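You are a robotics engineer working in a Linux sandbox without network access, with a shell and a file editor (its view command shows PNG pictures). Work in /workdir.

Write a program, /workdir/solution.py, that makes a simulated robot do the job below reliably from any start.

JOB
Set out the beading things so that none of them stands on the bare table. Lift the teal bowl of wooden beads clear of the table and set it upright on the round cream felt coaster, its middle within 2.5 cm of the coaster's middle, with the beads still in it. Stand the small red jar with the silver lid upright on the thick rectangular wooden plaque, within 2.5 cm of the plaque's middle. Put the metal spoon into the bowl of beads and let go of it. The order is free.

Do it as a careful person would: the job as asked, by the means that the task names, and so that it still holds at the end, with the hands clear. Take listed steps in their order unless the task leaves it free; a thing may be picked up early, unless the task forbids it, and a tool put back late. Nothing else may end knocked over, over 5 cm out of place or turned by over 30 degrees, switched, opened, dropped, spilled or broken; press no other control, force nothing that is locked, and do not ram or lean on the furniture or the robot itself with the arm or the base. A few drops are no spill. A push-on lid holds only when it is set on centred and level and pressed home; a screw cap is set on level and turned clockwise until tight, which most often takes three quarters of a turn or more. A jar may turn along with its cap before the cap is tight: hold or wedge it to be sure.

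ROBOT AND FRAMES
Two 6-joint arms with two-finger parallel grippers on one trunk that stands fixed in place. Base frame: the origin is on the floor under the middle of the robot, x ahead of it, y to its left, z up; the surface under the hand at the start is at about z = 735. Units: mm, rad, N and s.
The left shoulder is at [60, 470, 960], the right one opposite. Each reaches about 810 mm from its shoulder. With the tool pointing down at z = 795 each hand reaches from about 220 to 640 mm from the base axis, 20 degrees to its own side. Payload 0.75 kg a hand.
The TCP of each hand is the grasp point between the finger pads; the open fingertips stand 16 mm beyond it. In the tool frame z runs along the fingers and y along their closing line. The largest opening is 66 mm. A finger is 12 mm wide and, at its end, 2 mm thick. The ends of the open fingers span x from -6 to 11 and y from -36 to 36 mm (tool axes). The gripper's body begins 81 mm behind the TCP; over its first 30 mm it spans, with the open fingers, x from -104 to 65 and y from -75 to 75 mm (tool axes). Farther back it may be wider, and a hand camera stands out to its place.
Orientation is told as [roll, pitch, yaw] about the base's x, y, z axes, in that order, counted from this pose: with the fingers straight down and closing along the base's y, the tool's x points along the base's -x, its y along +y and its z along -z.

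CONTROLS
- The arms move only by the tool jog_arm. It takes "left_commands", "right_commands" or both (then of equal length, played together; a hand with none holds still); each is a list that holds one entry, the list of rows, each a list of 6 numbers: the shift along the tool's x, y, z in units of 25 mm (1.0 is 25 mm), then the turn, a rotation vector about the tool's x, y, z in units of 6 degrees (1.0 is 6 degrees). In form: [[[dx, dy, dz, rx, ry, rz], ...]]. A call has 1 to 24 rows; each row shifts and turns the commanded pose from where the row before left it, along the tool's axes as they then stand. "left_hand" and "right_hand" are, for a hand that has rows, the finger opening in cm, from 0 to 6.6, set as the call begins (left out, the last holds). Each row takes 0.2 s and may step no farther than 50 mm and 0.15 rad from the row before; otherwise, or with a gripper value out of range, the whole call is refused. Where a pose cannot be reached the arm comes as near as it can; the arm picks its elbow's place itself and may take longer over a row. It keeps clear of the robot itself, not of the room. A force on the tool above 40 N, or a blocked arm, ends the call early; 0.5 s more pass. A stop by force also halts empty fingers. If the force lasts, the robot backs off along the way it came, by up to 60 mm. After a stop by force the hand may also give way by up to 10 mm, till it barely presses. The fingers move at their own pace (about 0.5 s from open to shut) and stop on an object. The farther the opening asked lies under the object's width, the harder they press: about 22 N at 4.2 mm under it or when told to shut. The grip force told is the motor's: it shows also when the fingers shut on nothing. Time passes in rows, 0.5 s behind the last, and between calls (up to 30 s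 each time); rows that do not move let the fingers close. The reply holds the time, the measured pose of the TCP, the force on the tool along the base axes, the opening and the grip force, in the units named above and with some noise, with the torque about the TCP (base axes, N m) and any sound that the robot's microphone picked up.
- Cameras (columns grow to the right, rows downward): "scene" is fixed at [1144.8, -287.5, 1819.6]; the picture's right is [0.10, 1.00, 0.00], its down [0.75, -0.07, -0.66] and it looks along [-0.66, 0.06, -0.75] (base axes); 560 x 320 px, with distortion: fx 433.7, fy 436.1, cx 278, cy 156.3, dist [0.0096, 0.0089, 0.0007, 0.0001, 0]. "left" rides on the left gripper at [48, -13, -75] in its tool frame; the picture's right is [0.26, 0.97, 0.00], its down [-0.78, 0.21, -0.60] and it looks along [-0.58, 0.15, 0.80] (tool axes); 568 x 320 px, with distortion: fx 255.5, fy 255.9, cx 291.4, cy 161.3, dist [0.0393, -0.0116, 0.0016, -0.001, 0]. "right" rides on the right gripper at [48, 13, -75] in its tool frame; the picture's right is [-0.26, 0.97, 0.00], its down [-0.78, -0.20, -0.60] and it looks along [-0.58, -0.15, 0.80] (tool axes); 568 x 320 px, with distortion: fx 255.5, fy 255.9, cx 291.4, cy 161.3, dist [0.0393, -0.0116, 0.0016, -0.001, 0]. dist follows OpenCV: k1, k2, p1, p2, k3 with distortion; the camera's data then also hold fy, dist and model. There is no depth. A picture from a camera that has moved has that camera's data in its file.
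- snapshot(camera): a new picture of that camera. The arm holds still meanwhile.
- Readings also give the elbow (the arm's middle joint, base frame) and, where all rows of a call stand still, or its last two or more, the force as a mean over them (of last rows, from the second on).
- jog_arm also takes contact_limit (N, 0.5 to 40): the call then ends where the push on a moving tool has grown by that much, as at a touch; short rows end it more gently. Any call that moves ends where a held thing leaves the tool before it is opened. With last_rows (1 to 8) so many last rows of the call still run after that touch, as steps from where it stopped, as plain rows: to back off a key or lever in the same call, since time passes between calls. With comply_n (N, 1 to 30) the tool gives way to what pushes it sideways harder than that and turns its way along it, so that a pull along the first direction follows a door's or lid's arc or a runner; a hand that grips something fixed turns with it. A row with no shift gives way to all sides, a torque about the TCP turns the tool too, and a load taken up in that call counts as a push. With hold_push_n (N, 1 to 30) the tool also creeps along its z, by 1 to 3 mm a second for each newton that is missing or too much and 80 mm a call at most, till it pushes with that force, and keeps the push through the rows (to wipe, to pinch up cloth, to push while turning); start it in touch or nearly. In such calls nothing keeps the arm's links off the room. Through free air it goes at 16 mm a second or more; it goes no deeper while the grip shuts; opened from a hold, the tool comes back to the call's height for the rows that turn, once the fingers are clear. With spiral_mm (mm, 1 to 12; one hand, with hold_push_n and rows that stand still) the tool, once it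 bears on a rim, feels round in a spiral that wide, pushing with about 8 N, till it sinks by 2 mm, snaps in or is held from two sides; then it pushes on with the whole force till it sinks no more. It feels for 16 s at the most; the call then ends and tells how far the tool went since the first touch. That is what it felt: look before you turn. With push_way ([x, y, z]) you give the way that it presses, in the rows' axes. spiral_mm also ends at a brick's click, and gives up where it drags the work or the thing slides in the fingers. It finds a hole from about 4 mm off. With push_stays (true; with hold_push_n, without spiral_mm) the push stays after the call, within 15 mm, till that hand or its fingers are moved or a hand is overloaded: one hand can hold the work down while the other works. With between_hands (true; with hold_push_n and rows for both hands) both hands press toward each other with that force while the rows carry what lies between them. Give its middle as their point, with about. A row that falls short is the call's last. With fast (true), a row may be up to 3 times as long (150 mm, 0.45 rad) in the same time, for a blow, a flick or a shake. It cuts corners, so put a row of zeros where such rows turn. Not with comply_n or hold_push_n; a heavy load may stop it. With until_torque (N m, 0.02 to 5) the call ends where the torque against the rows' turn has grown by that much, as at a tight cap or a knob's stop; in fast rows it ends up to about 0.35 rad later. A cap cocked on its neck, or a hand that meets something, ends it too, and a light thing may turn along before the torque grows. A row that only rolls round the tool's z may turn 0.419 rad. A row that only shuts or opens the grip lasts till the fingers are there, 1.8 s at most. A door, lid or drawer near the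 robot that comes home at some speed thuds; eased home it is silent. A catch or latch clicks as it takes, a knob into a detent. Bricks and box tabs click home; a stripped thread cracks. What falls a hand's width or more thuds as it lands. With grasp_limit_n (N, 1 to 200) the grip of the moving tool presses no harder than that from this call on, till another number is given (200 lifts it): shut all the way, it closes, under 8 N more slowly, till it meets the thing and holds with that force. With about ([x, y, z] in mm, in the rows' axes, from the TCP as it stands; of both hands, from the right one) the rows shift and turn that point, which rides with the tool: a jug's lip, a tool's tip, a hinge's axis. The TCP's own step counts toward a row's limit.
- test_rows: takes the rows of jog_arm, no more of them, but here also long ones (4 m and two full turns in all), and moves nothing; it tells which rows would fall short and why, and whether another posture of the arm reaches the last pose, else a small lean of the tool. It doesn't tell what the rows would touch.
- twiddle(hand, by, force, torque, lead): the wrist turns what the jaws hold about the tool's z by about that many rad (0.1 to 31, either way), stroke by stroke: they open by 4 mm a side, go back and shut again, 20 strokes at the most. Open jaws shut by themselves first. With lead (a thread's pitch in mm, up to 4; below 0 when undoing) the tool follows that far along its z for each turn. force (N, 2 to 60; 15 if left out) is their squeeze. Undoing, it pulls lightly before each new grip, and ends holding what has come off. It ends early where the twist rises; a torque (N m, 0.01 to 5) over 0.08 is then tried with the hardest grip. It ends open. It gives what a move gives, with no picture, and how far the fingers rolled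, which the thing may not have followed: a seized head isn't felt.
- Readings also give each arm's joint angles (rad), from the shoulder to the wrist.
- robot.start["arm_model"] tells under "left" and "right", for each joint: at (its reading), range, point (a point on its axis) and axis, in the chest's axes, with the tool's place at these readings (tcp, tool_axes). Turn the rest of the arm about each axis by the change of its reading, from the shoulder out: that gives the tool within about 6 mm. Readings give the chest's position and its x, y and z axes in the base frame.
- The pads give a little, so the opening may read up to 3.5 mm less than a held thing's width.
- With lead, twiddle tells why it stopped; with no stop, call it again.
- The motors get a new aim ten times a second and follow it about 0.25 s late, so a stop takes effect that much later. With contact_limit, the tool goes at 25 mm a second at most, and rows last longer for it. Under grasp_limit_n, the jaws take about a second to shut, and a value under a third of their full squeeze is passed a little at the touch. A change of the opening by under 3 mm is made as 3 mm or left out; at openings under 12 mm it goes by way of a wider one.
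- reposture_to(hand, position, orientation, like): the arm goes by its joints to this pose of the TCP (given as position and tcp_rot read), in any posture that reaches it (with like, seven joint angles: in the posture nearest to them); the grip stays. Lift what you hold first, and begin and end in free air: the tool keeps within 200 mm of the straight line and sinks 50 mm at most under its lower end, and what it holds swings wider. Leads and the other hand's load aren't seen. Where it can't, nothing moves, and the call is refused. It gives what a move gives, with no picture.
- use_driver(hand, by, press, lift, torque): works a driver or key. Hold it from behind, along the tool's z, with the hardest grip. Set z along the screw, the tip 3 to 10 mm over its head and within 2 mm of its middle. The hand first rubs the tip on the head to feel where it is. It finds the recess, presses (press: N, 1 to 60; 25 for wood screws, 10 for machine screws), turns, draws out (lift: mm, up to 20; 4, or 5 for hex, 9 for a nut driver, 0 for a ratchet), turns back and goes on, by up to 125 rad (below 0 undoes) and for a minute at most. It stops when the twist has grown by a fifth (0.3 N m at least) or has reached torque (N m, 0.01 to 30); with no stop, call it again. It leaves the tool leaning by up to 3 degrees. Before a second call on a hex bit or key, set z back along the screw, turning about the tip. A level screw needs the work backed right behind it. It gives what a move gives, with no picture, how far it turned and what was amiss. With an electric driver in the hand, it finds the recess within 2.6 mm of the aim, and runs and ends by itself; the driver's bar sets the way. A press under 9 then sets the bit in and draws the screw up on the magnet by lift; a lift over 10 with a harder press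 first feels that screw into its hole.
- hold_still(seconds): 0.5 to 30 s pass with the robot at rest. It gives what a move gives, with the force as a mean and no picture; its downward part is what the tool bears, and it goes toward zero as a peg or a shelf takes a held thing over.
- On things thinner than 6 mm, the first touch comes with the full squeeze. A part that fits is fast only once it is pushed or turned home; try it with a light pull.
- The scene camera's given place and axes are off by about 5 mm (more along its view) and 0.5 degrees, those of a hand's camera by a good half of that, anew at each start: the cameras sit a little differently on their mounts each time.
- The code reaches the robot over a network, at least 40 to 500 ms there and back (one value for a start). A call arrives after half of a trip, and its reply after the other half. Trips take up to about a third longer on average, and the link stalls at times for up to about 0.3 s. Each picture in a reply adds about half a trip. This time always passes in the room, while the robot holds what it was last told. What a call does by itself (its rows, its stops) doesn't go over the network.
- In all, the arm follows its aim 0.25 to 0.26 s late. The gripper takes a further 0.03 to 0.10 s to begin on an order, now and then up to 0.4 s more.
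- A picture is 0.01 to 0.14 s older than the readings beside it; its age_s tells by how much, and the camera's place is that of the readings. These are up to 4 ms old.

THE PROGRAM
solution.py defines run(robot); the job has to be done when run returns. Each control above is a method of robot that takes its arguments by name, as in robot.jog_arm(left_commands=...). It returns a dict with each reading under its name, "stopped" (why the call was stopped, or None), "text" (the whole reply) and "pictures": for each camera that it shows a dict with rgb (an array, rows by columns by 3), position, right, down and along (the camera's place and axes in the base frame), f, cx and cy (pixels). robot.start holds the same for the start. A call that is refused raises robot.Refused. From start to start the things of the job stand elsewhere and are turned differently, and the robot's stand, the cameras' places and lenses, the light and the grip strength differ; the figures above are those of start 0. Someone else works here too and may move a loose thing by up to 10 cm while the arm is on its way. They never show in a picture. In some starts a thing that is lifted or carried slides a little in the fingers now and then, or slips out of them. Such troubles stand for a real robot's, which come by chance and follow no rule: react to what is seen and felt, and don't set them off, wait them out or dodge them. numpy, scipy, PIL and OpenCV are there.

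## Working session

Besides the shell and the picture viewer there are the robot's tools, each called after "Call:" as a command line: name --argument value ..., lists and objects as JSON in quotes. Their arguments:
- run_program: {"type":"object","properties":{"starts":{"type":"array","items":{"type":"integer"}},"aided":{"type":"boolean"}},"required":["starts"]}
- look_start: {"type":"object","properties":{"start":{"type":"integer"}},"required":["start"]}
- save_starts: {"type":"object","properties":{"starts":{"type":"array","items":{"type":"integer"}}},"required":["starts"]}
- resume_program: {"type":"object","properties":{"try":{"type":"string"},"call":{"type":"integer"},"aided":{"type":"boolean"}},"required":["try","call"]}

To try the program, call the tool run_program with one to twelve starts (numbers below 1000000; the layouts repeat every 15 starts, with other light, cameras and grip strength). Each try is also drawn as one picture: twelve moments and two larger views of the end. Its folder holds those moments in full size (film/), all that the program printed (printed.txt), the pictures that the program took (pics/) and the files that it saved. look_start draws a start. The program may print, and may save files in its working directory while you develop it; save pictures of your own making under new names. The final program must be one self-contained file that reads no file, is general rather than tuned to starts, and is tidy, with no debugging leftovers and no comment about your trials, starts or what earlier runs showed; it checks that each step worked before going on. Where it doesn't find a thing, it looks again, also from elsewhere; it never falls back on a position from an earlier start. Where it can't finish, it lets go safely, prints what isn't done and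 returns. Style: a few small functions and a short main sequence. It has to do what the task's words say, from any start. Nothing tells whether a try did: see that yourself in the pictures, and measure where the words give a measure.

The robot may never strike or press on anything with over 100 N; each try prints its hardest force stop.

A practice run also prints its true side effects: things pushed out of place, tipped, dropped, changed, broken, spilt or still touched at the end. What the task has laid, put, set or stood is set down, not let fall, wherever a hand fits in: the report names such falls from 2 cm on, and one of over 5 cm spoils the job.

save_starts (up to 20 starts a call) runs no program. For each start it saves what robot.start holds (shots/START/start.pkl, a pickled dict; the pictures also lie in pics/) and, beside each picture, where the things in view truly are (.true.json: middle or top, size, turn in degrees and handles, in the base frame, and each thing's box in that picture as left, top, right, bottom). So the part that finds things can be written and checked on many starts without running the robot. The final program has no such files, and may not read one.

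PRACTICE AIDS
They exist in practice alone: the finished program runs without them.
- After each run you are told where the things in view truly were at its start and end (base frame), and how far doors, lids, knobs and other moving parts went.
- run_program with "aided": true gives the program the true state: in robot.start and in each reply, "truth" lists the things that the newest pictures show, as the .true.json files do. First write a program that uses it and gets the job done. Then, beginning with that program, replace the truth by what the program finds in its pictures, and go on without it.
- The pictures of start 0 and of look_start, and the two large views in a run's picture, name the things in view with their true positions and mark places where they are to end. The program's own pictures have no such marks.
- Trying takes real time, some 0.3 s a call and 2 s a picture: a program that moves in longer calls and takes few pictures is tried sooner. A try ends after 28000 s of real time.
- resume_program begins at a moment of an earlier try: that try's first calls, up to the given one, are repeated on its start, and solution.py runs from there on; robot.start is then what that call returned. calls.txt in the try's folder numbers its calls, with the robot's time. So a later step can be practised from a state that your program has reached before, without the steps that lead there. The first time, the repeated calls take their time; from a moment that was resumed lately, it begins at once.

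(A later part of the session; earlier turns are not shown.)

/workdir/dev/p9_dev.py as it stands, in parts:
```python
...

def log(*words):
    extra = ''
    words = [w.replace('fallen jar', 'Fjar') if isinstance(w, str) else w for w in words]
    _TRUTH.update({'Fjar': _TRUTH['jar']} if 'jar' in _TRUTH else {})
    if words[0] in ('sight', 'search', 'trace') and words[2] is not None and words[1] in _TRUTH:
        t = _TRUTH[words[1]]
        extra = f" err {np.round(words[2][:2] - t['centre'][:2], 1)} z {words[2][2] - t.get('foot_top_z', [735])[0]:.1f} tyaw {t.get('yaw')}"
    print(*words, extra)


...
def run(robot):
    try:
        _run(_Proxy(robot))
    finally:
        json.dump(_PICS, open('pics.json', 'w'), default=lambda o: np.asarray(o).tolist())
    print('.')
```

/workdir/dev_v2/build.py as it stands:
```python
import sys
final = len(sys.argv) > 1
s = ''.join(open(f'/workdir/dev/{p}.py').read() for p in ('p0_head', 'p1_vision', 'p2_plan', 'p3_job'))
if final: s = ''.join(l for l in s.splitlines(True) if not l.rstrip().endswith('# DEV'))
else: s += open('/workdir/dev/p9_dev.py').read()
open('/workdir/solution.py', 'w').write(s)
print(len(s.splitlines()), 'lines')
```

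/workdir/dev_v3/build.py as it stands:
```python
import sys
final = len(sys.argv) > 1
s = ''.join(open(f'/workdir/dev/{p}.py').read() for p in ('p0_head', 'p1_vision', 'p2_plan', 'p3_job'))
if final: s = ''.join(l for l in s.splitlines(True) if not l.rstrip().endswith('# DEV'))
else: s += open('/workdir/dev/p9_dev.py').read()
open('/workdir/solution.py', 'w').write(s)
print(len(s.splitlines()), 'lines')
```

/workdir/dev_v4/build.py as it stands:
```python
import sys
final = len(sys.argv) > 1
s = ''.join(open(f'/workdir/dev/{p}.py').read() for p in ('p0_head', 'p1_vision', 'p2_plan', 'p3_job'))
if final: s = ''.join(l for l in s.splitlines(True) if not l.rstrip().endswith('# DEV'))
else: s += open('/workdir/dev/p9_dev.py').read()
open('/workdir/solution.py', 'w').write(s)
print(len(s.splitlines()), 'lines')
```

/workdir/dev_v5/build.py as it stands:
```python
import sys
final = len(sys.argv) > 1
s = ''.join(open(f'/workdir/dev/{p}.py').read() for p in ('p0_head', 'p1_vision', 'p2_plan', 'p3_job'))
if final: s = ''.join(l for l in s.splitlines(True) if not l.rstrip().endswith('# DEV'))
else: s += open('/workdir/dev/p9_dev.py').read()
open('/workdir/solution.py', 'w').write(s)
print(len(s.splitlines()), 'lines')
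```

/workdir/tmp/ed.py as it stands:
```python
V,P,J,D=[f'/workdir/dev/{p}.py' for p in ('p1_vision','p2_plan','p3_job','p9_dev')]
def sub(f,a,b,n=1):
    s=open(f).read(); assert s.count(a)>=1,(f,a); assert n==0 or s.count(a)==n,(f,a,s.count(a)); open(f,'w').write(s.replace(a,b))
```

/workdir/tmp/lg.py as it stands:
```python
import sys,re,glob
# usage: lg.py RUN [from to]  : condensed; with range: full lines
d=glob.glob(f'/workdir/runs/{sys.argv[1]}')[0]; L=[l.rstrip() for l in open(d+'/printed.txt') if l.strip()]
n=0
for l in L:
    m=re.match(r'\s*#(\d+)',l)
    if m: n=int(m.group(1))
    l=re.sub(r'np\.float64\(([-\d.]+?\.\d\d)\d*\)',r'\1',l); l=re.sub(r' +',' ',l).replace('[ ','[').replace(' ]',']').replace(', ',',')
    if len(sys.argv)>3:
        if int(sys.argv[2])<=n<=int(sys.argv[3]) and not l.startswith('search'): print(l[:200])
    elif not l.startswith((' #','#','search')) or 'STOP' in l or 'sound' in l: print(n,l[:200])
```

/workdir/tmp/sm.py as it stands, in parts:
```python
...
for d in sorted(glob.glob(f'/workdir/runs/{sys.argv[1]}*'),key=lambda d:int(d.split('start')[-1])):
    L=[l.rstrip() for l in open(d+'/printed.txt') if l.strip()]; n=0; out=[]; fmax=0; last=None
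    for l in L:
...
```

Call:
run_program --starts '[104,106,102,107]' --aided true

```text
start 104: the program ran to its end; ended at 540 s after 421 calls; force stops 0; side effects: none; picture: runs/025_start104/film.png
truly, at the start (base frame, mm): wood bead bowl middle [264.0, 133.0, 763.0], turned -111.0 degrees; wool coaster middle [342.0, -192.0, 741.0], turned 86.0 degrees; bead jar middle [377.0, -299.0, 768.0], turned 57.0 degrees; wooden plaque middle [585.0, -165.0, 743.0], turned -115.0 degrees; bead spoon middle [593.0, -9.0, 742.0], turned 139.0 degrees; black caddy cup middle [537.0, 297.0, 827.0], turned -90.0 degrees; felt pen middle [535.0, 382.0, 860.0], turned -90.0 degrees; black caddy cup middle [643.0, 268.0, 827.0], turned -90.0 degrees; felt pen middle [587.0, 372.0, 860.0], turned -91.0 degrees; turning tool caddy basket middle [604.0, 335.0, 804.0], turned to -0.0 degrees (shut 0.0, open 360.0); felt pen middle [545.0, 434.0, 860.0], turned -91.0 degrees; black caddy cup middle [566.0, 403.0, 827.0], turned -90.0 degrees; felt pen middle [641.0, 353.0, 860.0], turned -90.0 degrees; felt pen middle [596.0, 424.0, 860.0], turned -90.0 degrees; felt pen middle [693.0, 344.0, 860.0], turned -91.0 degrees; felt pen middle [651.0, 405.0, 860.0], turned -91.0 degrees
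truly, at the end (base frame, mm): wood bead bowl middle [337.0, -197.0, 775.0], turned -102.0 degrees; wool coaster middle [342.0, -191.0, 741.0], turned 86.0 degrees; bead jar middle [586.0, -168.0, 784.0], turned -169.0 degrees; wooden plaque middle [585.0, -165.0, 743.0], turned -115.0 degrees; bead spoon middle [315.0, -206.0, 791.0], turned 35.0 degrees; felt pen middle [545.0, 434.0, 860.0], turned -91.0 degrees; felt pen middle [535.0, 382.0, 860.0], turned -90.0 degrees; felt pen middle [596.0, 424.0, 860.0], turned -90.0 degrees; felt pen middle [587.0, 372.0, 860.0], turned -91.0 degrees; black caddy cup middle [566.0, 403.0, 827.0], turned -90.0 degrees; black caddy cup middle [537.0, 297.0, 827.0], turned -90.0 degrees; felt pen middle [651.0, 405.0, 860.0], turned -91.0 degrees; felt pen middle [641.0, 353.0, 860.0], turned -90.0 degrees; turning tool caddy basket middle [604.0, 335.0, 804.0], turned to -0.0 degrees (shut 0.0, open 360.0); chipboard picture postcard middle [580.0, -560.0, 736.0], turned -90.0 degrees; felt pen middle [703.0, 395.0, 860.0], turned -90.0 degrees
truly, parts that move: turning tool caddy basket turns from 0 (shut) to 360 (open) degrees: -0 at the start, -0 to -0 on the way, -0 at the end
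oon [-1.  1.  7.] tilt 31 
  #402 r t509.3 n1 [316.2, -207.9, 799.9] [ 0 22 30] F [1.8, 1.6, 4.2] w 5.0 32.9 HELD spoon [-1.  1.  7.] tilt 31 
  #403 r t510.1 n1 [315.4, -207.9, 797.1] [ 0 22 30] F [2.3, 2.2, 6.2] w 5.0 33.3 HELD spoon [-1.  1.  7.] tilt 33 
lower [11.1  8.   5.4  2.7  0.2 -2.9 -5.7] [4.6 4.7 5.2 4.2 6.2] 4.55 16 
put spoon [ 315.61 -208.07  802.83    0.      0.38    0.52] [-0.21  0.17 -5.73  0.   -0.    0.  ] 
  #404 r t511.9 n4 [314.8, -208.3, 795.3] [ 0 22 30] F [-2.3, -3.3, 3.9] w 32.0 0.0  
  #405 r t512.8 n1 [312.8, -210.0, 796.4] [ 0 23 30] F [-1.3, 0.3, -2.3] w 32.0 0.1  
  #406 r t513.6 n1 [311.4, -211.2, 797.3] [ 0 23 30] F [4.7, 4.3, -6.7] w 32.0 0.0  
  #407 r t514.5 n1 [312.2, -210.4, 802.9] [ 0 23 30] F [4.3, 3.3, -7.7] w 32.0 0.0  
  #408 r t515.4 n1 [312.9, -209.7, 810.3] [ 0 23 30] F [5.4, 4.3, -6.9] w 32.0 0.1  
  #409 r t516.3 n1 [311.9, -210.7, 816.3] [ 0 23 30] F [-2.1, -1.2, -9.5] w 32.0 0.0  
  #410 r t517.2 n1 [313.5, -209.3, 822.5] [ 0 23 30] F [-0.8, 0.5, -8.4] w 32.0 0.0  
  #411 r t518.1 n1 [314.2, -208.8, 829.7] [ 0 22 30] F [-1.1, -0.2, -8.6] w 32.0 0.1  
  #412 r t519.0 n1 [315.0, -208.3, 836.1] [ 0 22 30] F [-0.3, -0.3, -7.8] w 32.0 0.0  
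  #413 r t519.9 n1 [314.8, -208.8, 843.5] [ 0 22 30] F [-0.2, -0.4, -8.6] w 32.0 0.1  
  #414 r t520.8 n1 [314.3, -209.1, 850.1] [ 0 22 30] F [-0.7, -0.7, -8.1] w 32.0 0.0  
  #415 r t524.8 n16 [347.1, -330.3, 985.3] [ 7 -2 25] F [12.2, 4.8, 1.7] w 32.0 0.1  
  #416 r t528.6 n16 [328.1, -445.4, 1075.0] [  1 -26  19] F [9.4, 0.2, 6.1] w 32.0 0.0  
  #417 r t530.4 n4 [327.8, -445.5, 1074.6] [  1 -26  19] F [8.4, -1.2, 5.8] w 65.9 0.0  
#418 snap scene {'bowl': (337, -197, 775, 0), 'coaster': (342, -191, 741, 0), 'jar': (586, -168, 784, 0), 'plaque': (585, -165, 743, 0), 'spoon': (315, -206, 791, 26)}
search plaque [ 589.76 -164.83  735.      1.14] 1.06  err [4.8 0.2] z 0.0 tyaw -115.0
search jar [ 590.04 -170.62  751.      0.42] 0.65  err [ 4.  -2.6] z 0.0 tyaw -169.0
search bowl [ 344.95 -198.    747.      0.19] 0.95  err [ 7.9 -1. ] z 0.0 tyaw -102.0
search coaster [ 254.53 -293.45  735.     -0.14] 0.28  err [ -87.5 -102.4] z 0.0 tyaw 86.0
search spoon [ 415.27 -182.28  735.      1.59] 0.58  err [100.3  23.7] z -19.0 tyaw 35.0
  #419 r t536.1 n16 [340.9, -204.2, 916.6] [ 0 15 30] F [-10.7, -10.4, -1.8] w 65.9 0.0  
#420 snap right 
sight handle [ 291.96 -222.86  747.      0.64] 0.49 
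  #421 r t540.4 n16 [332.7, -442.2, 1066.8] [  0 -24  20] F [9.7, 0.9, 6.4] w 65.9 0.0  
.

start 106: the program ran to its end; ended at 336 s after 262 calls; force stops 0; side effects: none; picture: runs/025_start106/film.png
truly, at the start (base frame, mm): wood bead bowl middle [326.0, 11.0, 763.0], turned -151.0 degrees; wool coaster middle [325.0, -173.0, 741.0], turned 108.0 degrees; bead jar middle [328.0, -291.0, 768.0], turned 145.0 degrees; wooden plaque middle [523.0, -280.0, 743.0], turned 125.0 degrees; bead spoon middle [568.0, -46.0, 742.0], turned 5.0 degrees; black caddy cup middle [537.0, 197.0, 827.0], turned -90.0 degrees; felt pen middle [587.0, 272.0, 860.0], turned -91.0 degrees; black caddy cup middle [643.0, 168.0, 827.0], turned -90.0 degrees; felt pen middle [544.0, 334.0, 860.0], turned -91.0 degrees; turning tool caddy basket middle [604.0, 235.0, 804.0], turned to -0.0 degrees (shut 0.0, open 360.0); black caddy cup middle [566.0, 303.0, 827.0], turned -90.0 degrees; felt pen middle [641.0, 253.0, 860.0], turned -90.0 degrees; felt pen middle [596.0, 324.0, 860.0], turned -90.0 degrees; felt pen middle [693.0, 244.0, 860.0], turned -91.0 degrees; black caddy cup middle [672.0, 274.0, 827.0], turned -90.0 degrees
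truly, at the end (base frame, mm): wood bead bowl middle [319.0, -181.0, 775.0], turned -167.0 degrees; bead jar middle [525.0, -285.0, 784.0], turned -7.0 degrees; wooden plaque middle [523.0, -280.0, 743.0], turned 125.0 degrees; bead spoon middle [298.0, -202.0, 789.0], turned 54.0 degrees; felt pen middle [544.0, 334.0, 860.0], turned -91.0 degrees; felt pen middle [535.0, 282.0, 860.0], turned -90.0 degrees; felt pen middle [596.0, 324.0, 860.0], turned -90.0 degrees; black caddy cup middle [566.0, 303.0, 827.0], turned -90.0 degrees; felt pen middle [587.0, 272.0, 860.0], turned -91.0 degrees; felt pen middle [651.0, 305.0, 860.0], turned -91.0 degrees; black caddy cup middle [537.0, 197.0, 827.0], turned -90.0 degrees; felt pen middle [641.0, 253.0, 860.0], turned -90.0 degrees; turning tool caddy basket middle [604.0, 235.0, 804.0], turned to -0.0 degrees (shut 0.0, open 360.0)
truly, parts that move: turning tool caddy basket turns from 0 (shut) to 360 (open) degrees: -0 at the start, -0 to -0 on the way, -0 at the end
w 1.9 25.0 HELD spoon [-15.   8.  17.] tilt 100 
  #243 r t306.7 n1 [297.8, -210.6, 807.4] [ 0 22 45] F [2.5, 3.3, 12.2] w 1.9 25.1 HELD spoon [-16.   8.  17.] tilt 100 
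  #244 r t307.6 n1 [297.3, -210.9, 805.3] [ 0 22 45] F [-0.9, -0.5, 12.6] w 1.9 25.3 HELD spoon [-15.   9.  15.] tilt 100 
  #245 r t308.5 n1 [297.0, -210.6, 804.2] [ 0 22 45] F [1.9, 0.6, 16.2] w 1.9 24.8 HELD spoon [-14.   8.  14.] tilt 100 
lower [ 9.   6.6  3.5  2.1  0.8 -1.3 -2.4] [ 6.9  9.5 12.2 12.6 16.2] 6.4 21 
put spoon [ 296.69 -211.26  806.58    0.      0.38    0.79] [ 0.31  0.66 -2.38  0.   -0.   -0.  ] 
  #246 r t310.2 n4 [295.7, -211.7, 797.5] [ 0 22 45] F [2.6, 2.1, 5.0] w 31.9 0.1  
  #247 r t311.1 n1 [294.5, -213.0, 798.0] [ 0 23 45] F [3.9, 2.2, -3.2] w 31.9 0.1  
  #248 r t312.1 n1 [292.2, -215.3, 799.5] [ 0 24 45] F [5.9, 5.5, -7.4] w 31.9 0.0  
  #249 r t313.0 n1 [292.7, -215.5, 804.4] [ 0 24 45] F [2.2, 2.2, -9.7] w 31.9 0.0  
  #250 r t313.9 n1 [293.9, -214.4, 810.8] [ 0 23 45] F [3.9, 3.9, -8.0] w 31.9 0.0  
  #251 r t314.7 n1 [293.7, -214.4, 817.4] [ 0 23 45] F [-0.2, 1.1, -9.2] w 31.9 0.1  
  #252 r t315.6 n1 [294.3, -213.5, 824.1] [ 0 23 45] F [-0.7, -0.6, -9.0] w 31.9 0.1  
  #253 r t316.4 n1 [295.3, -212.3, 831.8] [ 0 22 45] F [1.2, 1.4, -8.5] w 31.9 0.2  
  #254 r t317.3 n1 [295.0, -212.9, 837.9] [ 0 23 45] F [-2.6, -1.7, -9.1] w 31.9 0.0  
  #255 r t318.2 n1 [295.0, -212.6, 843.7] [ 0 23 45] F [-0.5, -0.8, -9.4] w 31.9 0.1  
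  #256 r t319.1 n1 [294.8, -211.8, 851.4] [ 0 22 45] F [-1.0, -0.7, -9.3] w 31.9 0.1  
  #257 r t322.9 n16 [328.9, -447.5, 1075.7] [  1 -26  20] F [10.5, 0.0, 7.1] w 31.9 0.0  
  #258 r t326.2 n4 [328.0, -448.1, 1075.9] [  1 -26  20] F [-0.6, -1.3, -1.2] w 65.7 0.0  
#259 snap scene {'bowl': (319, -181, 775, 0), 'coaster': (325, -173, 741, 0), 'jar': (525, -285, 784, 0), 'plaque': (523, -280, 743, 0), 'spoon': (298, -202, 789, 110)}
search plaque [ 518.64 -286.53  735.      2.18] 1.02  err [-4.4 -6.5] z 0.0 tyaw 125.0
search jar [ 523.86 -291.95  751.     -0.21] 0.83  err [-1.1 -7. ] z 0.0 tyaw -7.0
search bowl [ 315.97 -187.51  747.      0.13] 1.12  err [-3.  -6.5] z 0.0 tyaw -167.0
search coaster None 0.0 
search spoon [726.78 -25.61 735.     4.89] 0.65  err [428.8 176.4] z -8.0 tyaw 54.0
  #260 r t331.8 n16 [315.8, -193.9, 919.6] [-1 13 44] F [-9.9, -10.8, -1.5] w 65.7 0.1  
#261 snap right 
sight handle [ 282.88 -234.42  747.      0.82] 0.58 
  #262 r t336.0 n16 [331.3, -443.8, 1066.2] [  1 -24  20] F [10.7, 1.1, 6.8] w 65.7 0.0  
.

start 102: the program ran to its end; ended at 381 s after 324 calls; force stops 0; side effects: none; picture: runs/025_start102/film.png
truly, at the start (base frame, mm): wood bead bowl middle [349.0, 54.0, 763.0], turned -38.0 degrees; wool coaster middle [390.0, -291.0, 741.0], turned 22.0 degrees; bead jar middle [307.0, -438.0, 768.0], turned 88.0 degrees; wooden plaque middle [597.0, -267.0, 743.0], turned 27.0 degrees; bead spoon middle [526.0, -5.0, 742.0], turned 83.0 degrees; black caddy cup middle [537.0, 197.0, 827.0], turned -90.0 degrees; felt pen middle [535.0, 282.0, 860.0], turned -90.0 degrees; black caddy cup middle [643.0, 168.0, 827.0], turned -90.0 degrees; felt pen middle [587.0, 272.0, 860.0], turned -91.0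 degrees; turning tool caddy basket middle [604.0, 235.0, 804.0], turned to -0.0 degrees (shut 0.0, open 360.0); felt pen middle [641.0, 253.0, 860.0], turned -90.0 degrees; black caddy cup middle [566.0, 303.0, 827.0], turned -90.0 degrees; felt pen middle [544.0, 334.0, 860.0], turned -91.0 degrees; felt pen middle [596.0, 324.0, 860.0], turned -90.0 degrees; felt pen middle [693.0, 244.0, 860.0], turned -91.0 degrees; paint bottle middle [750.0, -55.0, 784.0], turned -140.0 degrees
truly, at the end (base frame, mm): wood bead bowl middle [379.0, -290.0, 775.0], turned -161.0 degrees; wool coaster middle [390.0, -291.0, 741.0], turned 22.0 degrees; bead jar middle [595.0, -269.0, 784.0], turned -25.0 degrees; wooden plaque middle [597.0, -267.0, 743.0], turned 27.0 degrees; bead spoon middle [348.0, -296.0, 791.0], turned 24.0 degrees; felt pen middle [544.0, 334.0, 860.0], turned -91.0 degrees; felt pen middle [535.0, 282.0, 860.0], turned -90.0 degrees; felt pen middle [596.0, 324.0, 860.0], turned -90.0 degrees; black caddy cup middle [566.0, 303.0, 827.0], turned -90.0 degrees; felt pen middle [587.0, 272.0, 860.0], turned -91.0 degrees; felt pen middle [651.0, 305.0, 860.0], turned -91.0 degrees; black caddy cup middle [537.0, 197.0, 827.0], turned -90.0 degrees; felt pen middle [641.0, 253.0, 860.0], turned -90.0 degrees; turning tool caddy basket middle [604.0, 235.0, 804.0], turned to -0.0 degrees (shut 0.0, open 360.0)
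truly, parts that move: turning tool caddy basket turns from 0 (shut) to 360 (open) degrees: -0 at the start, -0 to -0 on the way, -0 at the end
ilt 25 
  #305 r t353.6 n1 [339.5, -306.5, 811.6] [-7  4 18] F [-0.9, -0.6, 9.2] w 6.0 26.2 HELD spoon [-17.   4.  19.] tilt 26 
  #306 r t354.4 n1 [340.5, -306.0, 809.1] [-7  4 18] F [-0.3, 0.5, 10.7] w 6.0 26.4 HELD spoon [-17.   5.  19.] tilt 26 
  #307 r t355.2 n1 [341.1, -305.6, 807.3] [-7  4 18] F [2.5, 2.3, 12.1] w 6.0 25.6 HELD spoon [-17.   4.  19.] tilt 26 
  #308 r t356.0 n1 [340.7, -305.9, 804.2] [-7  4 17] F [4.0, 2.4, 8.9] w 1.8 25.8 HELD spoon [-18.   7.  15.] tilt 87 
lower [12.3  9.4  5.7  4.   1.5 -0.3 -3.4] [ 7.   9.2 10.7 12.1  8.9] 6.4 17 
put spoon [ 339.52 -306.55  807.57   -0.13    0.07    0.31] [ 1.18  0.65 -3.37  0.   -0.01 -0.  ] 
  #309 r t357.7 n4 [339.6, -306.9, 801.7] [-7  4 17] F [-0.8, -0.5, 6.3] w 31.8 0.1  
  #310 r t358.5 n1 [337.4, -309.0, 801.7] [-8  5 17] F [1.0, -0.4, -3.9] w 31.8 0.1  
  #311 r t359.2 n1 [335.1, -310.2, 803.2] [-8  6 17] F [0.3, 0.4, -10.2] w 31.8 0.0  
  #312 r t360.1 n1 [335.8, -310.2, 809.9] [-8  5 17] F [3.8, 3.2, -8.0] w 31.8 0.1  
  #313 r t360.9 n1 [336.5, -309.3, 816.3] [-8  5 17] F [-1.7, -1.6, -9.8] w 31.8 0.1  
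  #314 r t361.6 n1 [337.3, -308.5, 822.8] [-8  5 17] F [-1.7, -1.0, -9.9] w 31.8 0.1  
  #315 r t362.4 n1 [338.3, -307.2, 830.4] [-7  4 18] F [0.4, -0.3, -8.4] w 31.8 0.1  
  #316 r t363.2 n1 [338.0, -307.5, 837.1] [-7  4 18] F [-1.3, -0.9, -11.1] w 31.8 0.0  
  #317 r t364.0 n1 [339.3, -307.0, 844.1] [-7  4 18] F [-1.5, -0.9, -11.0] w 31.8 0.0  
  #318 r t364.8 n1 [339.2, -307.2, 850.9] [-8  4 17] F [-0.8, -0.6, -10.5] w 31.8 0.0  
  #319 r t368.7 n16 [330.7, -446.6, 1070.8] [  1 -26  20] F [4.9, 2.0, -3.9] w 31.8 0.1  
  #320 r t371.1 n4 [330.6, -447.4, 1071.0] [  1 -26  20] F [-3.0, 0.3, -3.5] w 65.7 0.0  
#321 snap scene {'bowl': (379, -290, 775, 0), 'coaster': (390, -291, 741, 0), 'jar': (595, -269, 784, 0), 'plaque': (597, -267, 743, 0), 'spoon': (348, -296, 791, 31)}
search plaque [ 590.22 -271.17  735.      0.48] 1.05  err [-6.8 -4.2] z 0.0 tyaw 27.0
search jar [ 589.29 -277.21  751.      0.07] 0.56  err [-5.7 -8.2] z 0.0 tyaw -25.0
search bowl [ 377.48 -293.56  747.      0.57] 0.93  err [-1.5 -3.6] z 0.0 tyaw -161.0
search coaster None 0.0 
search spoon [ 427.63 -233.07  735.      2.03] 0.56  err [79.6 62.9] z -15.0 tyaw 24.0
  #322 r t376.5 n16 [339.6, -296.6, 922.7] [-5  2 17] F [-10.3, -7.3, -0.4] w 65.7 0.1  
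#323 snap right 
sight handle [ 288.59 -315.3   747.      0.33] 0.51 
  #324 r t380.5 n16 [332.8, -442.7, 1067.7] [  0 -25  20] F [10.5, 1.3, 7.6] w 65.7 0.1  
.

start 107: the program ran to its end; ended at 317 s after 225 calls; force stops 0; side effects: none; picture: runs/025_start107/film.png
truly, at the start (base frame, mm): wood bead bowl middle [348.0, 48.0, 763.0], turned -63.0 degrees; wool coaster middle [321.0, -213.0, 741.0], turned -146.0 degrees; bead jar middle [400.0, -335.0, 768.0], turned -38.0 degrees; wooden plaque middle [555.0, -266.0, 743.0], turned 100.0 degrees; bead spoon middle [521.0, -1.0, 742.0], turned 106.0 degrees; black caddy cup middle [537.0, 247.0, 827.0], turned -90.0 degrees; felt pen middle [535.0, 332.0, 860.0], turned -90.0 degrees; black caddy cup middle [643.0, 218.0, 827.0], turned -90.0 degrees; felt pen middle [587.0, 322.0, 860.0], turned -91.0 degrees; turning tool caddy basket middle [604.0, 285.0, 804.0], turned to -0.0 degrees (shut 0.0, open 360.0); felt pen middle [544.0, 384.0, 860.0], turned -91.0 degrees; felt pen middle [641.0, 303.0, 860.0], turned -90.0 degrees; black caddy cup middle [566.0, 353.0, 827.0], turned -90.0 degrees; turning tool caddy middle [604.0, 285.0, 743.0], turned -90.0 degrees; black caddy cup middle [672.0, 324.0, 827.0], turned -90.0 degrees; paint bottle middle [750.0, -5.0, 784.0], turned -140.0 degrees
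truly, at the end (base frame, mm): wood bead bowl middle [314.0, -227.0, 775.0], turned -57.0 degrees; wool coaster middle [321.0, -213.0, 741.0], turned -146.0 degrees; bead jar middle [555.0, -268.0, 784.0], turned 115.0 degrees; wooden plaque middle [555.0, -266.0, 743.0], turned 100.0 degrees; bead spoon middle [299.0, -243.0, 791.0], turned 76.0 degrees; felt pen middle [544.0, 384.0, 860.0], turned -91.0 degrees; felt pen middle [535.0, 332.0, 860.0], turned -90.0 degrees; felt pen middle [587.0, 322.0, 860.0], turned -91.0 degrees; black caddy cup middle [566.0, 353.0, 827.0], turned -90.0 degrees; black caddy cup middle [537.0, 247.0, 827.0], turned -90.0 degrees; felt pen middle [641.0, 303.0, 860.0], turned -90.0 degrees; turning tool caddy basket middle [604.0, 285.0, 804.0], turned to -0.0 degrees (shut 0.0, open 360.0); black caddy cup middle [672.0, 324.0, 827.0], turned -90.0 degrees; chipboard picture postcard middle [580.0, -610.0, 736.0], turned -90.0 degrees
truly, parts that move: turning tool caddy basket turns from 0 (shut) to 360 (open) degrees: -0 at the start, -0 to -0 on the way, -0 at the end
.  24.] tilt 81 
  #207 r t286.7 n1 [304.1, -263.2, 811.1] [-15  -4  82] F [1.2, 1.8, 10.8] w 1.7 21.7 HELD spoon [-29.   3.  23.] tilt 81 
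  #208 r t287.7 n1 [303.9, -263.4, 809.3] [-15  -4  82] F [-0.5, -1.5, 12.2] w 1.7 21.3 HELD spoon [-29.   2.  24.] tilt 81 
  #209 r t288.7 n1 [304.7, -262.8, 808.2] [-15  -5  82] F [-1.0, -0.5, 17.7] w 1.7 21.1 HELD spoon [-29.   3.  23.] tilt 81 
lower [10.3  6.5  4.   2.6  0.2 -1.6 -2.7] [ 6.1  6.6 10.8 12.2 17.7] 6.6 17 
put spoon [ 302.38 -264.28  810.92   -0.26   -0.07    1.42] [ 2.32  1.48 -2.72 -0.01 -0.01 -0.  ] 
  #210 r t290.5 n4 [302.2, -264.0, 803.8] [-15  -4  82] F [1.0, 0.1, 5.6] w 31.4 0.0  
  #211 r t291.5 n1 [298.6, -267.0, 802.8] [-14  -3  82] F [5.0, 3.1, -8.3] w 31.4 0.0  
  #212 r t292.6 n1 [297.6, -267.9, 807.3] [-14  -3  83] F [0.2, 0.8, -10.3] w 31.7 0.1  
  #213 r t293.6 n1 [298.2, -266.6, 813.3] [-14  -3  83] F [-1.9, -0.1, -10.7] w 31.7 0.1  
  #214 r t294.7 n1 [300.2, -266.2, 820.0] [-14  -4  82] F [-0.7, -0.6, -10.4] w 31.7 0.1  
  #215 r t295.9 n1 [301.0, -265.9, 827.1] [-15  -4  82] F [-0.5, 0.0, -10.7] w 31.7 0.1  
  #216 r t296.9 n1 [300.8, -265.6, 832.8] [-14  -4  82] F [-0.8, -0.1, -10.2] w 31.7 0.0  
  #217 r t297.9 n1 [302.4, -264.5, 840.5] [-15  -4  82] F [1.7, 0.4, -10.5] w 31.7 0.0  
  #218 r t298.9 n1 [302.0, -265.1, 848.0] [-15  -4  82] F [0.6, -1.1, -10.8] w 31.7 0.0  
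  #219 r t302.9 n16 [330.8, -444.8, 1067.5] [  1 -25  20] F [1.4, 1.4, -7.8] w 31.7 0.2  
  #220 r t305.2 n4 [330.6, -445.2, 1068.0] [  1 -25  20] F [-0.6, -1.8, -0.7] w 65.7 0.1  
#221 snap scene {'bowl': (314, -227, 775, 0), 'coaster': (321, -213, 741, 0), 'jar': (555, -268, 784, 0), 'plaque': (555, -266, 743, 0), 'spoon': (299, -243, 791, 25)}
search plaque [ 558.56 -267.08  735.      1.81] 0.98  err [ 3.6 -1.1] z 0.0 tyaw 100.0
search jar [ 552.09 -273.24  751.      0.07] 0.71  err [-2.9 -5.2] z 0.0 tyaw 115.0
search bowl [ 313.15 -227.74  747.      0.15] 0.94  err [-0.8 -0.7] z 0.0 tyaw -57.0
search coaster [ 200.02 -166.59  735.     -0.05] 0.27  err [-121.    46.4] z 0.0 tyaw -146.0
search spoon [ 720.13 -461.01  735.      4.87] 0.74  err [ 421.1 -218. ] z -20.0 tyaw 76.0
  #222 r t311.3 n16 [285.7, -276.9, 932.0] [-11  -5  81] F [1.3, -1.1, 7.1] w 65.7 0.1  
  #223 r t312.5 n2 [280.2, -277.2, 920.2] [-10  -3  82] F [0.5, 0.8, 6.6] w 65.7 0.0  
#224 snap right 
sight handle [ 285.81 -295.5   747.      1.28] 0.56 
  #225 r t317.0 n16 [330.8, -443.8, 1060.0] [  0 -23  21] F [4.9, 1.0, -3.4] w 65.7 0.1  
.
```

```bash
cd /workdir/tmp; python - <<'E'
from ed import *
sub(D,'''def log(*words):''','''_OUT, _print = [], print


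def print(*words):
    _OUT.append(' '.join(str(w) for w in words))


def log(*words):''')
sub(D,'''    print('.')''','''        open('log.txt', 'w').write('\\n'.join(_OUT))''')
for f in ('sm.py','lg.py'):
    s=open(f).read().replace("open(d+'/printed.txt')","open((glob.glob(d+'/log.txt')+[d+'/printed.txt'])[0])"); open(f,'w').write(s)
E
cd ..; python dev/build.py; python tmp/sm.py 025
```

```text
985 lines
025_start102 calls 324 Fmax 31 jar 3 bowl 11 spoon 32 
  jar/r2 pl:1.04[-8,-1] ja:0.89[-1,3] ja:1.0[1,1] grasp+1 put+34 ja:0.75[1,-2] 
  bowl/r0 co:0.98[-7,-7] bo:1.19[3,-15] bo:1.08[8,-12] grasp-1 put-2 bo:0.94[-7,-6] 
  spoon/r4 bo:1.04[-7,-7] sp:1.35[-2,-6] sp:1.35[-2,-6] grasp+5 <<189 Trying again: stopped in row 1 (right hand): the held thing left the tool; the commanded pose is now the measu>> 
  spoon/r3 bo:1.03[-4,-7] sp:1.4[-6,-7] sp:1.38[-2,-11] grasp+4 <<239 Trying again: stopped in row 1 (right hand): the held thing left the tool; the commanded pose is now the measu>> 
  spoon/r3 bo:1.04[-8,-5] sp:1.4[-2,-8] sp:1.37[-1,-3] grasp+4 put-3 ha:0.51
025_start104 calls 421 Fmax 31 jar 3 bowl 8 spoon 24 
  jar/r2 pl:1.08[4,-1] ja:0.85[5,3] <<9 MOVED jar [377.0,-299.0,768.0] [442.0,-323.0,768.0] 57.0 56.0>> ja:none <<12 Trying again: the jar is not where it should be>> 
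  jar/r2 pl:1.06[2,2] ja:0.88[0,-4] ja:0.95[1,-3] grasp+0 put+0 ja:0.87[4,5] 
  bowl/r1 co:0.88[0,-8] bo:0.97[7,3] bo:0.92[0,4] grasp+1 put-4 bo:0.88[2,0] 
  spoon/l7* sp:1.38[9,-6] sp:1.34[4,0] grasp+6 
  spoon/l6* sp:1.31[10,-7] sp:1.28[17,-8] grasp+4 <<265 Trying again: stopped in row 1 (left hand): the held thing left the tool; the commanded pose is now the measur>> 
  spoon/l6* sp:1.32[13,-8] sp:1.27[9,-3] grasp+5 put+7 
  spoon/r2 bo:0.91[2,2] sp:1.4[4,6] sp:1.27[1,8] grasp-1 put-6 ha:0.49
025_start106 calls 262 Fmax 27 jar 5 bowl 10 spoon 30 
  jar/r1 pl:1.18[0,-3] ja:0.83[-2,-4] ja:0.96[-2,-2] grasp+0 put+3 ja:0.66[2,-1] 
  bowl/r0 co:0.9[-8,-9] bo:1.11[-3,-9] bo:1.01[-6,-6] grasp+0 put+5 bo:0.95[-8,-5] 
  spoon/r4 bo:1.01[-3,-6] sp:1.4[-2,-5] sp:1.43[8,2] grasp+5 <<184 Trying again: stopped in row 7 (right hand): the held thing left the tool; the commanded pose is now the measu>> 
  spoon/r2 bo:0.96[0,-8] sp:1.36[2,-8] sp:1.3[4,-4] grasp-0 put-2 ha:0.58
025_start107 calls 225 Fmax 26 jar 2 bowl 16 spoon 22 
  jar/r1 pl:1.03[3,-2] ja:0.76[-4,-5] ja:0.82[-4,-4] grasp-1 put-1 ja:0.66[5,1] 
  bowl/r0 co:0.85[-3,-2] bo:1.02[2,0] bo:0.94[1,0] grasp+1 put-3 bo:0.95[-1,1] 
  spoon/r8 bo:1.08[-1,0] sp:1.36[-4,-3] sp:1.33[-4,-1] grasp+4 put-3 ha:0.56
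```

```bash
cd /workdir; for a in "025_start102 180 189" "025_start102 231 239" "025_start102 279 290" "025_start104 256 265" "025_start106 174 184"; do echo "== $a"; python tmp/lg.py $a | cut -c1-150 | sed 's/ t[0-9.]* / /'; done; python tmp/lg.py 025_start104 | sed -n '/plan spoon/,$p' | cut -c1-150 | head -12
```

```text
== 025_start102 180 189
 #180 r n1 [516.1,-46.3,759.4] [-9 -27 83] F [-7.6,-5.5,6.0] w 31.8 0.1
 #181 r n1 [516.6,-46.2,757.1] [-9 -27 83] F [-9.8,-7.3,5.3] w 31.8 0.0
 #182 r n1 [516.8,-45.6,756.3] [-9 -27 83] F [-14.1,-11.8,9.0] w 31.8 0.0
 #183 r n1 [517.7,-45.0,756.2] [-9 -27 83] F [-11.0,-10.2,11.0] w 32.1 1.0
 #184 r n1 [518.5,-44.6,756.3] [-10 -27 83] F [-14.4,-13.3,13.5] w 32.1 0.6
lower [13.7 10.4 7.4 5.1 4.3 4.2 4.3] [6. 5.3 9. 11. 13.5] 5.699999999999999 21
 #185 r n4 [517.5,-42.9,754.6] [-9 -27 83] F [-15.2,-12.6,8.9] w 14.4 0.8
 #186 r n1 [517.5,-42.8,754.6] [-9 -27 83] F [-14.6,-11.2,8.6] w 14.4 0.0
grasp spoon [516.1 -45.45 749.12 -0.14 -0.47 1.38] [1.4 2.65 5.48 -0. -0.01 -0.]
 #187 r n4 [517.6,-42.4,754.5] [-9 -27 83] F [-7.2,-4.1,9.9] w 6.6 26.1 HELD spoon [-29. 4. 29.] tilt 6
 #188 r n5 [513.6,-47.5,779.5] [-8 -26 82] F [18.4,15.9,-8.6] w 7.8 0.1
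 #189 r n3 [513.2,-48.0,780.2] [-8 -25 82] F [3.2,2.0,1.3] w 0.0 18.9 HELD spoon [-15. 7. 49.] tilt 5 STOP stopped in row 1 (right hand): the h
Trying again: stopped in row 1 (right hand): the held thing left the tool; the commanded pose is now the measured one
== 025_start102 231 239
 #231 r n1 [508.2,-47.1,756.9] [-8 -18 84] F [-8.8,-6.2,5.5] w 31.5 0.1
 #232 r n1 [509.0,-47.4,755.4] [-8 -18 84] F [-11.5,-10.8,8.2] w 32.1 0.9
 #233 r n1 [510.4,-47.1,755.7] [-8 -18 84] F [-17.2,-14.5,11.3] w 32.1 0.7
 #234 r n1 [511.0,-46.7,755.6] [-9 -18 84] F [-18.1,-16.5,14.5] w 32.1 1.0
lower [15. 12.5 5.2 3.9 2.4 2.7 2.6] [2.8 5.5 8.2 11.3 14.5] 5.1 21
 #235 r n4 [511.2,-45.8,754.0] [-8 -18 84] F [-20.1,-15.9,11.4] w 14.7 1.4
 #236 r n1 [511.3,-45.7,754.0] [-8 -18 84] F [-20.2,-15.5,10.2] w 14.7 1.3
grasp spoon [510.74 -47.84 750.07 -0.14 -0.31 1.41] [0.56 2.14 3.93 -0. -0.01 0.]
 #237 r n4 [512.3,-46.0,754.1] [-8 -18 84] F [-16.0,-13.0,10.0] w 6.3 26.2 HELD spoon [-28. 4. 22.] tilt 6
 #238 r n5 [507.9,-51.9,776.0] [-7 -16 83] F [15.7,11.6,-8.7] w 7.5 0.6
 #239 r n3 [507.0,-52.6,778.6] [-7 -16 83] F [3.6,2.3,0.8] w 0.0 19.6 HELD spoon [-18. 7. 43.] tilt 0 STOP stopped in row 1 (right hand): the h
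Trying again: stopped in row 1 (right hand): the held thing left the tool; the commanded pose is now the measured one
== 025_start102 279 290
 #279 r n1 [505.0,-48.6,761.3] [-8 -18 87] F [-2.3,-0.8,5.3] w 31.8 0.1
 #280 r n1 [504.5,-48.9,758.0] [-8 -18 87] F [-2.9,-2.2,5.7] w 31.8 0.0
 #281 r n1 [505.0,-49.0,755.7] [-8 -18 87] F [-20.3,-17.5,8.3] w 31.8 0.5
 #282 r n1 [505.4,-48.8,755.7] [-8 -18 87] F [-17.8,-15.9,11.3] w 31.8 0.9
 #283 r n1 [505.6,-48.9,755.8] [-8 -18 87] F [-20.6,-18.9,13.9] w 32.1 1.5
lower [14. 11.1 8.3 5. 2.7 2.7 2.8] [5.3 5.7 8.3 11.3 13.9] 5.3 21
 #284 r n4 [504.6,-48.0,754.2] [-9 -18 87] F [-17.3,-14.5,12.7] w 15.0 1.9
 #285 r n1 [504.8,-47.9,754.2] [-9 -18 87] F [-15.0,-13.9,13.0] w 15.0 1.5
grasp spoon [505.26 -48.75 750.07 -0.14 -0.31 1.48] [-0.46 0.85 4.13 -0. 0. 0.]
 #286 r n4 [505.5,-47.6,753.7] [-9 -18 87] F [-14.8,-12.5,9.5] w 6.0 25.6 HELD spoon [-20. 3. 18.] tilt 1
 #287 r n5 [498.5,-53.6,773.4] [-6 -16 87] F [4.6,5.2,-8.1] w 6.0 25.6 HELD spoon [-19. 3. 18.] tilt 3
 #288 r n3 [505.0,-49.1,806.0] [-8 -17 87] F [-2.6,-0.3,-9.2] w 6.0 26.6 HELD spoon [-20. 3. 18.] tilt 1
 #289 r n24 [342.2,-301.3,853.1] [-7 3 17] F [12.3,9.1,-4.4] w 6.0 26.0 HELD spoon [-17. 4. 18.] tilt 23
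 #290 r n1 [341.1,-305.1,851.8] [-7 3 18] F [5.8,5.2,1.9] w 6.0 25.9 HELD spoon [-18. 4. 18.] tilt 23
== 025_start104 256 265
 #256 l n1 [529.1,30.4,763.1] [0 -28 -24] F [0.7,-2.1,4.3] w 32.0 0.0
 #257 l n1 [528.4,31.9,758.4] [0 -27 -24] F [-7.6,8.9,4.9] w 32.0 0.1
 #258 l n1 [528.2,32.7,756.1] [0 -27 -24] F [-3.0,3.8,4.8] w 32.0 0.0
 #259 l n1 [527.9,32.8,754.1] [0 -27 -24] F [-7.3,8.4,6.8] w 32.0 0.0
 #260 l n1 [528.0,32.5,754.0] [0 -27 -25] F [-15.4,16.5,12.0] w 31.7 0.1
lower [15.1 12.7 13.8 9.1 6.8 4.8 4.7] [4.3 4.9 4.8 6.8 12.] 4.6 21
 #261 l n4 [526.4,29.1,753.5] [0 -27 -25] F [-19.2,19.7,10.7] w 13.7 0.1
 #262 l n1 [526.5,29.0,753.5] [0 -27 -25] F [-3.2,0.9,6.5] w 13.7 0.1
grasp spoon [527.45 32.33 749.26 0. -0.47 -0.43] [-0.95 -3.33 4.24 -0.01 -0. -0.01]
 #263 l n4 [527.4,29.1,753.9] [0 -27 -25] F [4.2,-6.6,5.8] w 5.4 32.9 HELD spoon [14. -1. 6.] tilt 15
 #264 l n5 [521.6,36.4,775.6] [1 -25 -25] F [-1.2,1.0,-8.1] w 7.2 0.5
 #265 l n3 [521.8,36.6,777.9] [1 -25 -25] F [2.9,-2.2,0.1] w 0.0 25.9 HELD spoon [18. 6. 31.] tilt 18 STOP stopped in row 1 (left hand): the he
Trying again: stopped in row 1 (left hand): the held thing left the tool; the commanded pose is now the measured one
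== 025_start106 174 184
 #174 r n1 [548.8,-48.4,758.8] [8 -26 0] F [-14.7,-14.2,6.9] w 31.9 0.2
 #175 r n1 [550.2,-47.8,756.1] [9 -26 0] F [-18.8,-17.1,7.7] w 31.9 0.4
 #176 r n1 [551.2,-46.6,756.2] [9 -27 0] F [-17.8,-17.0,10.9] w 32.3 0.7
 #177 r n1 [551.5,-45.4,756.3] [9 -27 0] F [-14.8,-12.7,11.2] w 32.3 0.8
 #178 r n1 [552.0,-44.9,756.3] [9 -27 0] F [-13.8,-11.8,12.3] w 32.3 1.2
lower [16.2 11.5 6.8 4.1 4.2 4.3 4.3] [6.9 7.7 10.9 11.2 12.3] 5.3 21
 #179 r n4 [553.4,-47.0,754.5] [9 -27 0] F [-13.5,-11.4,10.5] w 14.4 0.8
 #180 r n1 [553.5,-47.0,754.5] [9 -27 0] F [-12.3,-11.8,10.7] w 14.4 0.8
grasp spoon [551.28 -46.86 749.12 0.14 -0.47 0.07] [2.22 -0.14 5.38 0. -0. 0.]
 #181 r n4 [555.4,-46.2,754.1] [10 -28 0] F [2.4,3.8,7.8] w 5.7 24.7 HELD spoon [-7. -4. 17.] tilt 1
 #182 r n5 [548.2,-52.9,770.6] [7 -25 1] F [7.8,7.0,-9.2] w 5.7 25.0 HELD spoon [-7. -3. 17.] tilt 1
 #183 r n4 [553.1,-46.7,806.1] [9 -27 0] F [3.1,3.6,-8.4] w 5.7 25.1 HELD spoon [-7. -3. 16.] tilt 1
 #184 r n24 [502.8,-73.5,854.6] [7 -23 7] F [-0.1,-0.2,-0.8] w 0.0 20.1 HELD spoon [64. -12. 94.] tilt 18 STOP stopped in row 7 (right hand): t
Trying again: stopped in row 7 (right hand): the held thing left the tool; the commanded pose is now the measured one
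169 plan spoon left 6.7 [51.11 1.37 14.28] [0. -36. 195. 0. 0.] [596.12 -10. 735. 2.43] off [-2.54 -1.63 0. 0.]
171 sight spoon [601.58 -14.7 735. 2.47] 1.38 err [8.6 -5.7] z 0.0 tyaw 139.0
173 sight spoon [596.56 -9.46 735. 2.48] 1.34 err [3.6 -0.5] z 0.0 tyaw 139.0
209 lower [13.4 13.9 11.1 6.8 6.6 6.6 6.4] [4.7 5.4 9.4 10.2 11.5] 5.0 32
209 grasp spoon [555.53 21.05 749.28 0. -0.63 -0.4] [1.57 -0.75 6.42 0. -0.01 -0.]
234 plan spoon left 5.8 [9.26 -0. 14.26] [0. -27. 180. 151.72 120.] [400. -50. 735. 0.] off [-1.76 -2.3 0. 0.]
236 sight spoon [528.97 28.87 735. 2.68] 1.31 err [10. -7.1] z 3.0 tyaw 151.0
238 sight spoon [535.88 28.5 735. 2.72] 1.28 err [16.9 -7.5] z 3.0 tyaw 151.0
260 lower [15.1 12.7 13.8 9.1 6.8 4.8 4.7] [4.3 4.9 4.8 6.8 12.] 4.6 21
262 grasp spoon [527.45 32.33 749.26 0. -0.47 -0.43] [-0.95 -3.33 4.24 -0.01 -0. -0.01]
265  #265 l t345.4 n3 [521.8,36.6,777.9] [1 -25 -25] F [2.9,-2.2,0.1] w 0.0 25.9 HELD spoon [18. 6. 31.] tilt 18 STOP stopped in row 1 (left hand): th
265 Trying again: stopped in row 1 (left hand): the held thing left the tool; the commanded pose is now the measured one
```

Call:
resume_program --try "024_start104" --call 40 --aided true

```text
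start 104: the program ran to its end; ended at 354 s after 141 calls; force stops 0; side effects: bead jar tipped; picture: runs/026_start104/film.png
truly, at the start (base frame, mm): wood bead bowl middle [264.0, 133.0, 763.0], turned -111.0 degrees; wool coaster middle [342.0, -192.0, 741.0], turned 86.0 degrees; bead jar middle [377.0, -299.0, 768.0], turned 57.0 degrees; wooden plaque middle [585.0, -165.0, 743.0], turned -115.0 degrees; bead spoon middle [593.0, -9.0, 742.0], turned 139.0 degrees; black caddy cup middle [537.0, 297.0, 827.0], turned -90.0 degrees; felt pen middle [535.0, 382.0, 860.0], turned -90.0 degrees; black caddy cup middle [643.0, 268.0, 827.0], turned -90.0 degrees; felt pen middle [587.0, 372.0, 860.0], turned -91.0 degrees; turning tool caddy basket middle [604.0, 335.0, 804.0], turned to -0.0 degrees (shut 0.0, open 360.0); felt pen middle [545.0, 434.0, 860.0], turned -91.0 degrees; black caddy cup middle [566.0, 403.0, 827.0], turned -90.0 degrees; felt pen middle [641.0, 353.0, 860.0], turned -90.0 degrees; felt pen middle [596.0, 424.0, 860.0], turned -90.0 degrees; felt pen middle [693.0, 344.0, 860.0], turned -91.0 degrees; felt pen middle [651.0, 405.0, 860.0], turned -91.0 degrees
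truly, at the end (base frame, mm): wood bead bowl middle [264.0, 133.0, 763.0], turned -111.0 degrees; wool coaster middle [341.0, -192.0, 741.0], turned 86.0 degrees; bead jar middle [397.0, -236.0, 760.0], turned -28.0 degrees; wooden plaque middle [587.0, -164.0, 743.0], turned -116.0 degrees; bead spoon middle [593.0, -9.0, 742.0], turned 139.0 degrees; felt pen middle [545.0, 434.0, 860.0], turned -91.0 degrees; felt pen middle [535.0, 382.0, 860.0], turned -90.0 degrees; felt pen middle [596.0, 424.0, 860.0], turned -90.0 degrees; felt pen middle [587.0, 372.0, 860.0], turned -91.0 degrees; black caddy cup middle [566.0, 403.0, 827.0], turned -90.0 degrees; black caddy cup middle [537.0, 297.0, 827.0], turned -90.0 degrees; felt pen middle [651.0, 405.0, 860.0], turned -91.0 degrees; felt pen middle [641.0, 353.0, 860.0], turned -90.0 degrees; turning tool caddy basket middle [604.0, 335.0, 804.0], turned to -0.0 degrees (shut 0.0, open 360.0); black caddy cup middle [672.0, 374.0, 827.0], turned -90.0 degrees; felt pen middle [703.0, 395.0, 860.0], turned -90.0 degrees
truly, parts that move: turning tool caddy basket turns from 0 (shut) to 360 (open) degrees: -0 at the start, -0 to -0 on the way, -0 at the end
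```

```bash
cd /workdir; python tmp/sm.py 026 | cut -c1-200 | head; python tmp/lg.py 026_start104 | head -16 | cut -c1-170
```

```text
026_start104 calls 140 Fmax 22 jar 172 bowl 334 spoon 358 
  jar/r1 pl:1.14[5,0] ja:none <<6 Trying again: the jar is not where it should be>> 
  Fjar/r1311 pl:0.78[18,2] <<11 Trying again: the plaque is not where it should be>> 
  Fjar/r1263 pl:0.74[14,6] <<17 Trying again: the plaque is not where it should be>> 
  Fjar/r17 pl:0.76[15,5] <<23 Trying again: the plaque is not where it should be>> 
  Fjar/r9 pl:0.66[-6,1] <<28 Trying again: the plaque is not where it should be>> 
  Fjar/r10 pl:0.68[16,38] <<34 Trying again: the plaque is not where it should be>> 
  Fjar/r1270 pl:0.78[16,4] <<39 Trying again: the plaque is not where it should be>> 
  Fjar/r10 pl:0.66[-6,1] <<45 Trying again: the plaque is not where it should be>> 
  Fjar/r16 pl:0.74[-1,1] <<49 Trying again: the plaque is not where it should be>> 
2 plan jar right 1.4 [5.74 0. 41.14] [0. -22.5 0. 30. 30.] None off [0. 0. 0. 0.]
4 sight plaque [592.2 -164.13 735. -2.07] 1.14 err [5.2 -0.1] z 0.0 tyaw -116.0
6 sight jar None 0.0
6 Trying again: the jar is not where it should be
8 plan Fjar right 1310.8 [-4. 0. 25.] [0. 22.5 180. 68.79 150.] None off [5.2 -0.13 0. 0.]
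11 sight plaque [605. -161.54 735. -2.08] 0.78 err [18. 2.5] z 0.0 tyaw -116.0
11 Trying again: the plaque is not where it should be
14 plan Fjar right 1262.8 [-4. 0. 25.] [0. 22.5 180. 68.81 150.] None off [5.2 -0.13 0. 0.]
17 sight plaque [600.83 -157.9 735. 1.06] 0.74 err [13.8 6.1] z 0.0 tyaw -116.0
17 Trying again: the plaque is not where it should be
20 plan Fjar right 17.1 [-4. 0. 25.] [0. 22.5 180. 69.06 150.] None off [5.2 -0.13 0. 0.]
23 sight plaque [602. -159.04 735. 1.06] 0.76 err [15. 5.] z 0.0 tyaw -116.0
23 Trying again: the plaque is not where it should be
26 plan Fjar right 9.2 [-4. 0. 25.] [0. 22.5 180. 68.95 255.] None off [5.2 -0.13 0. 0.]
28 sight plaque [581.02 -162.63 735. 1.06] 0.66 err [-6. 1.4] z 0.0 tyaw -116.0
28 Trying again: the plaque is not where it should be
```

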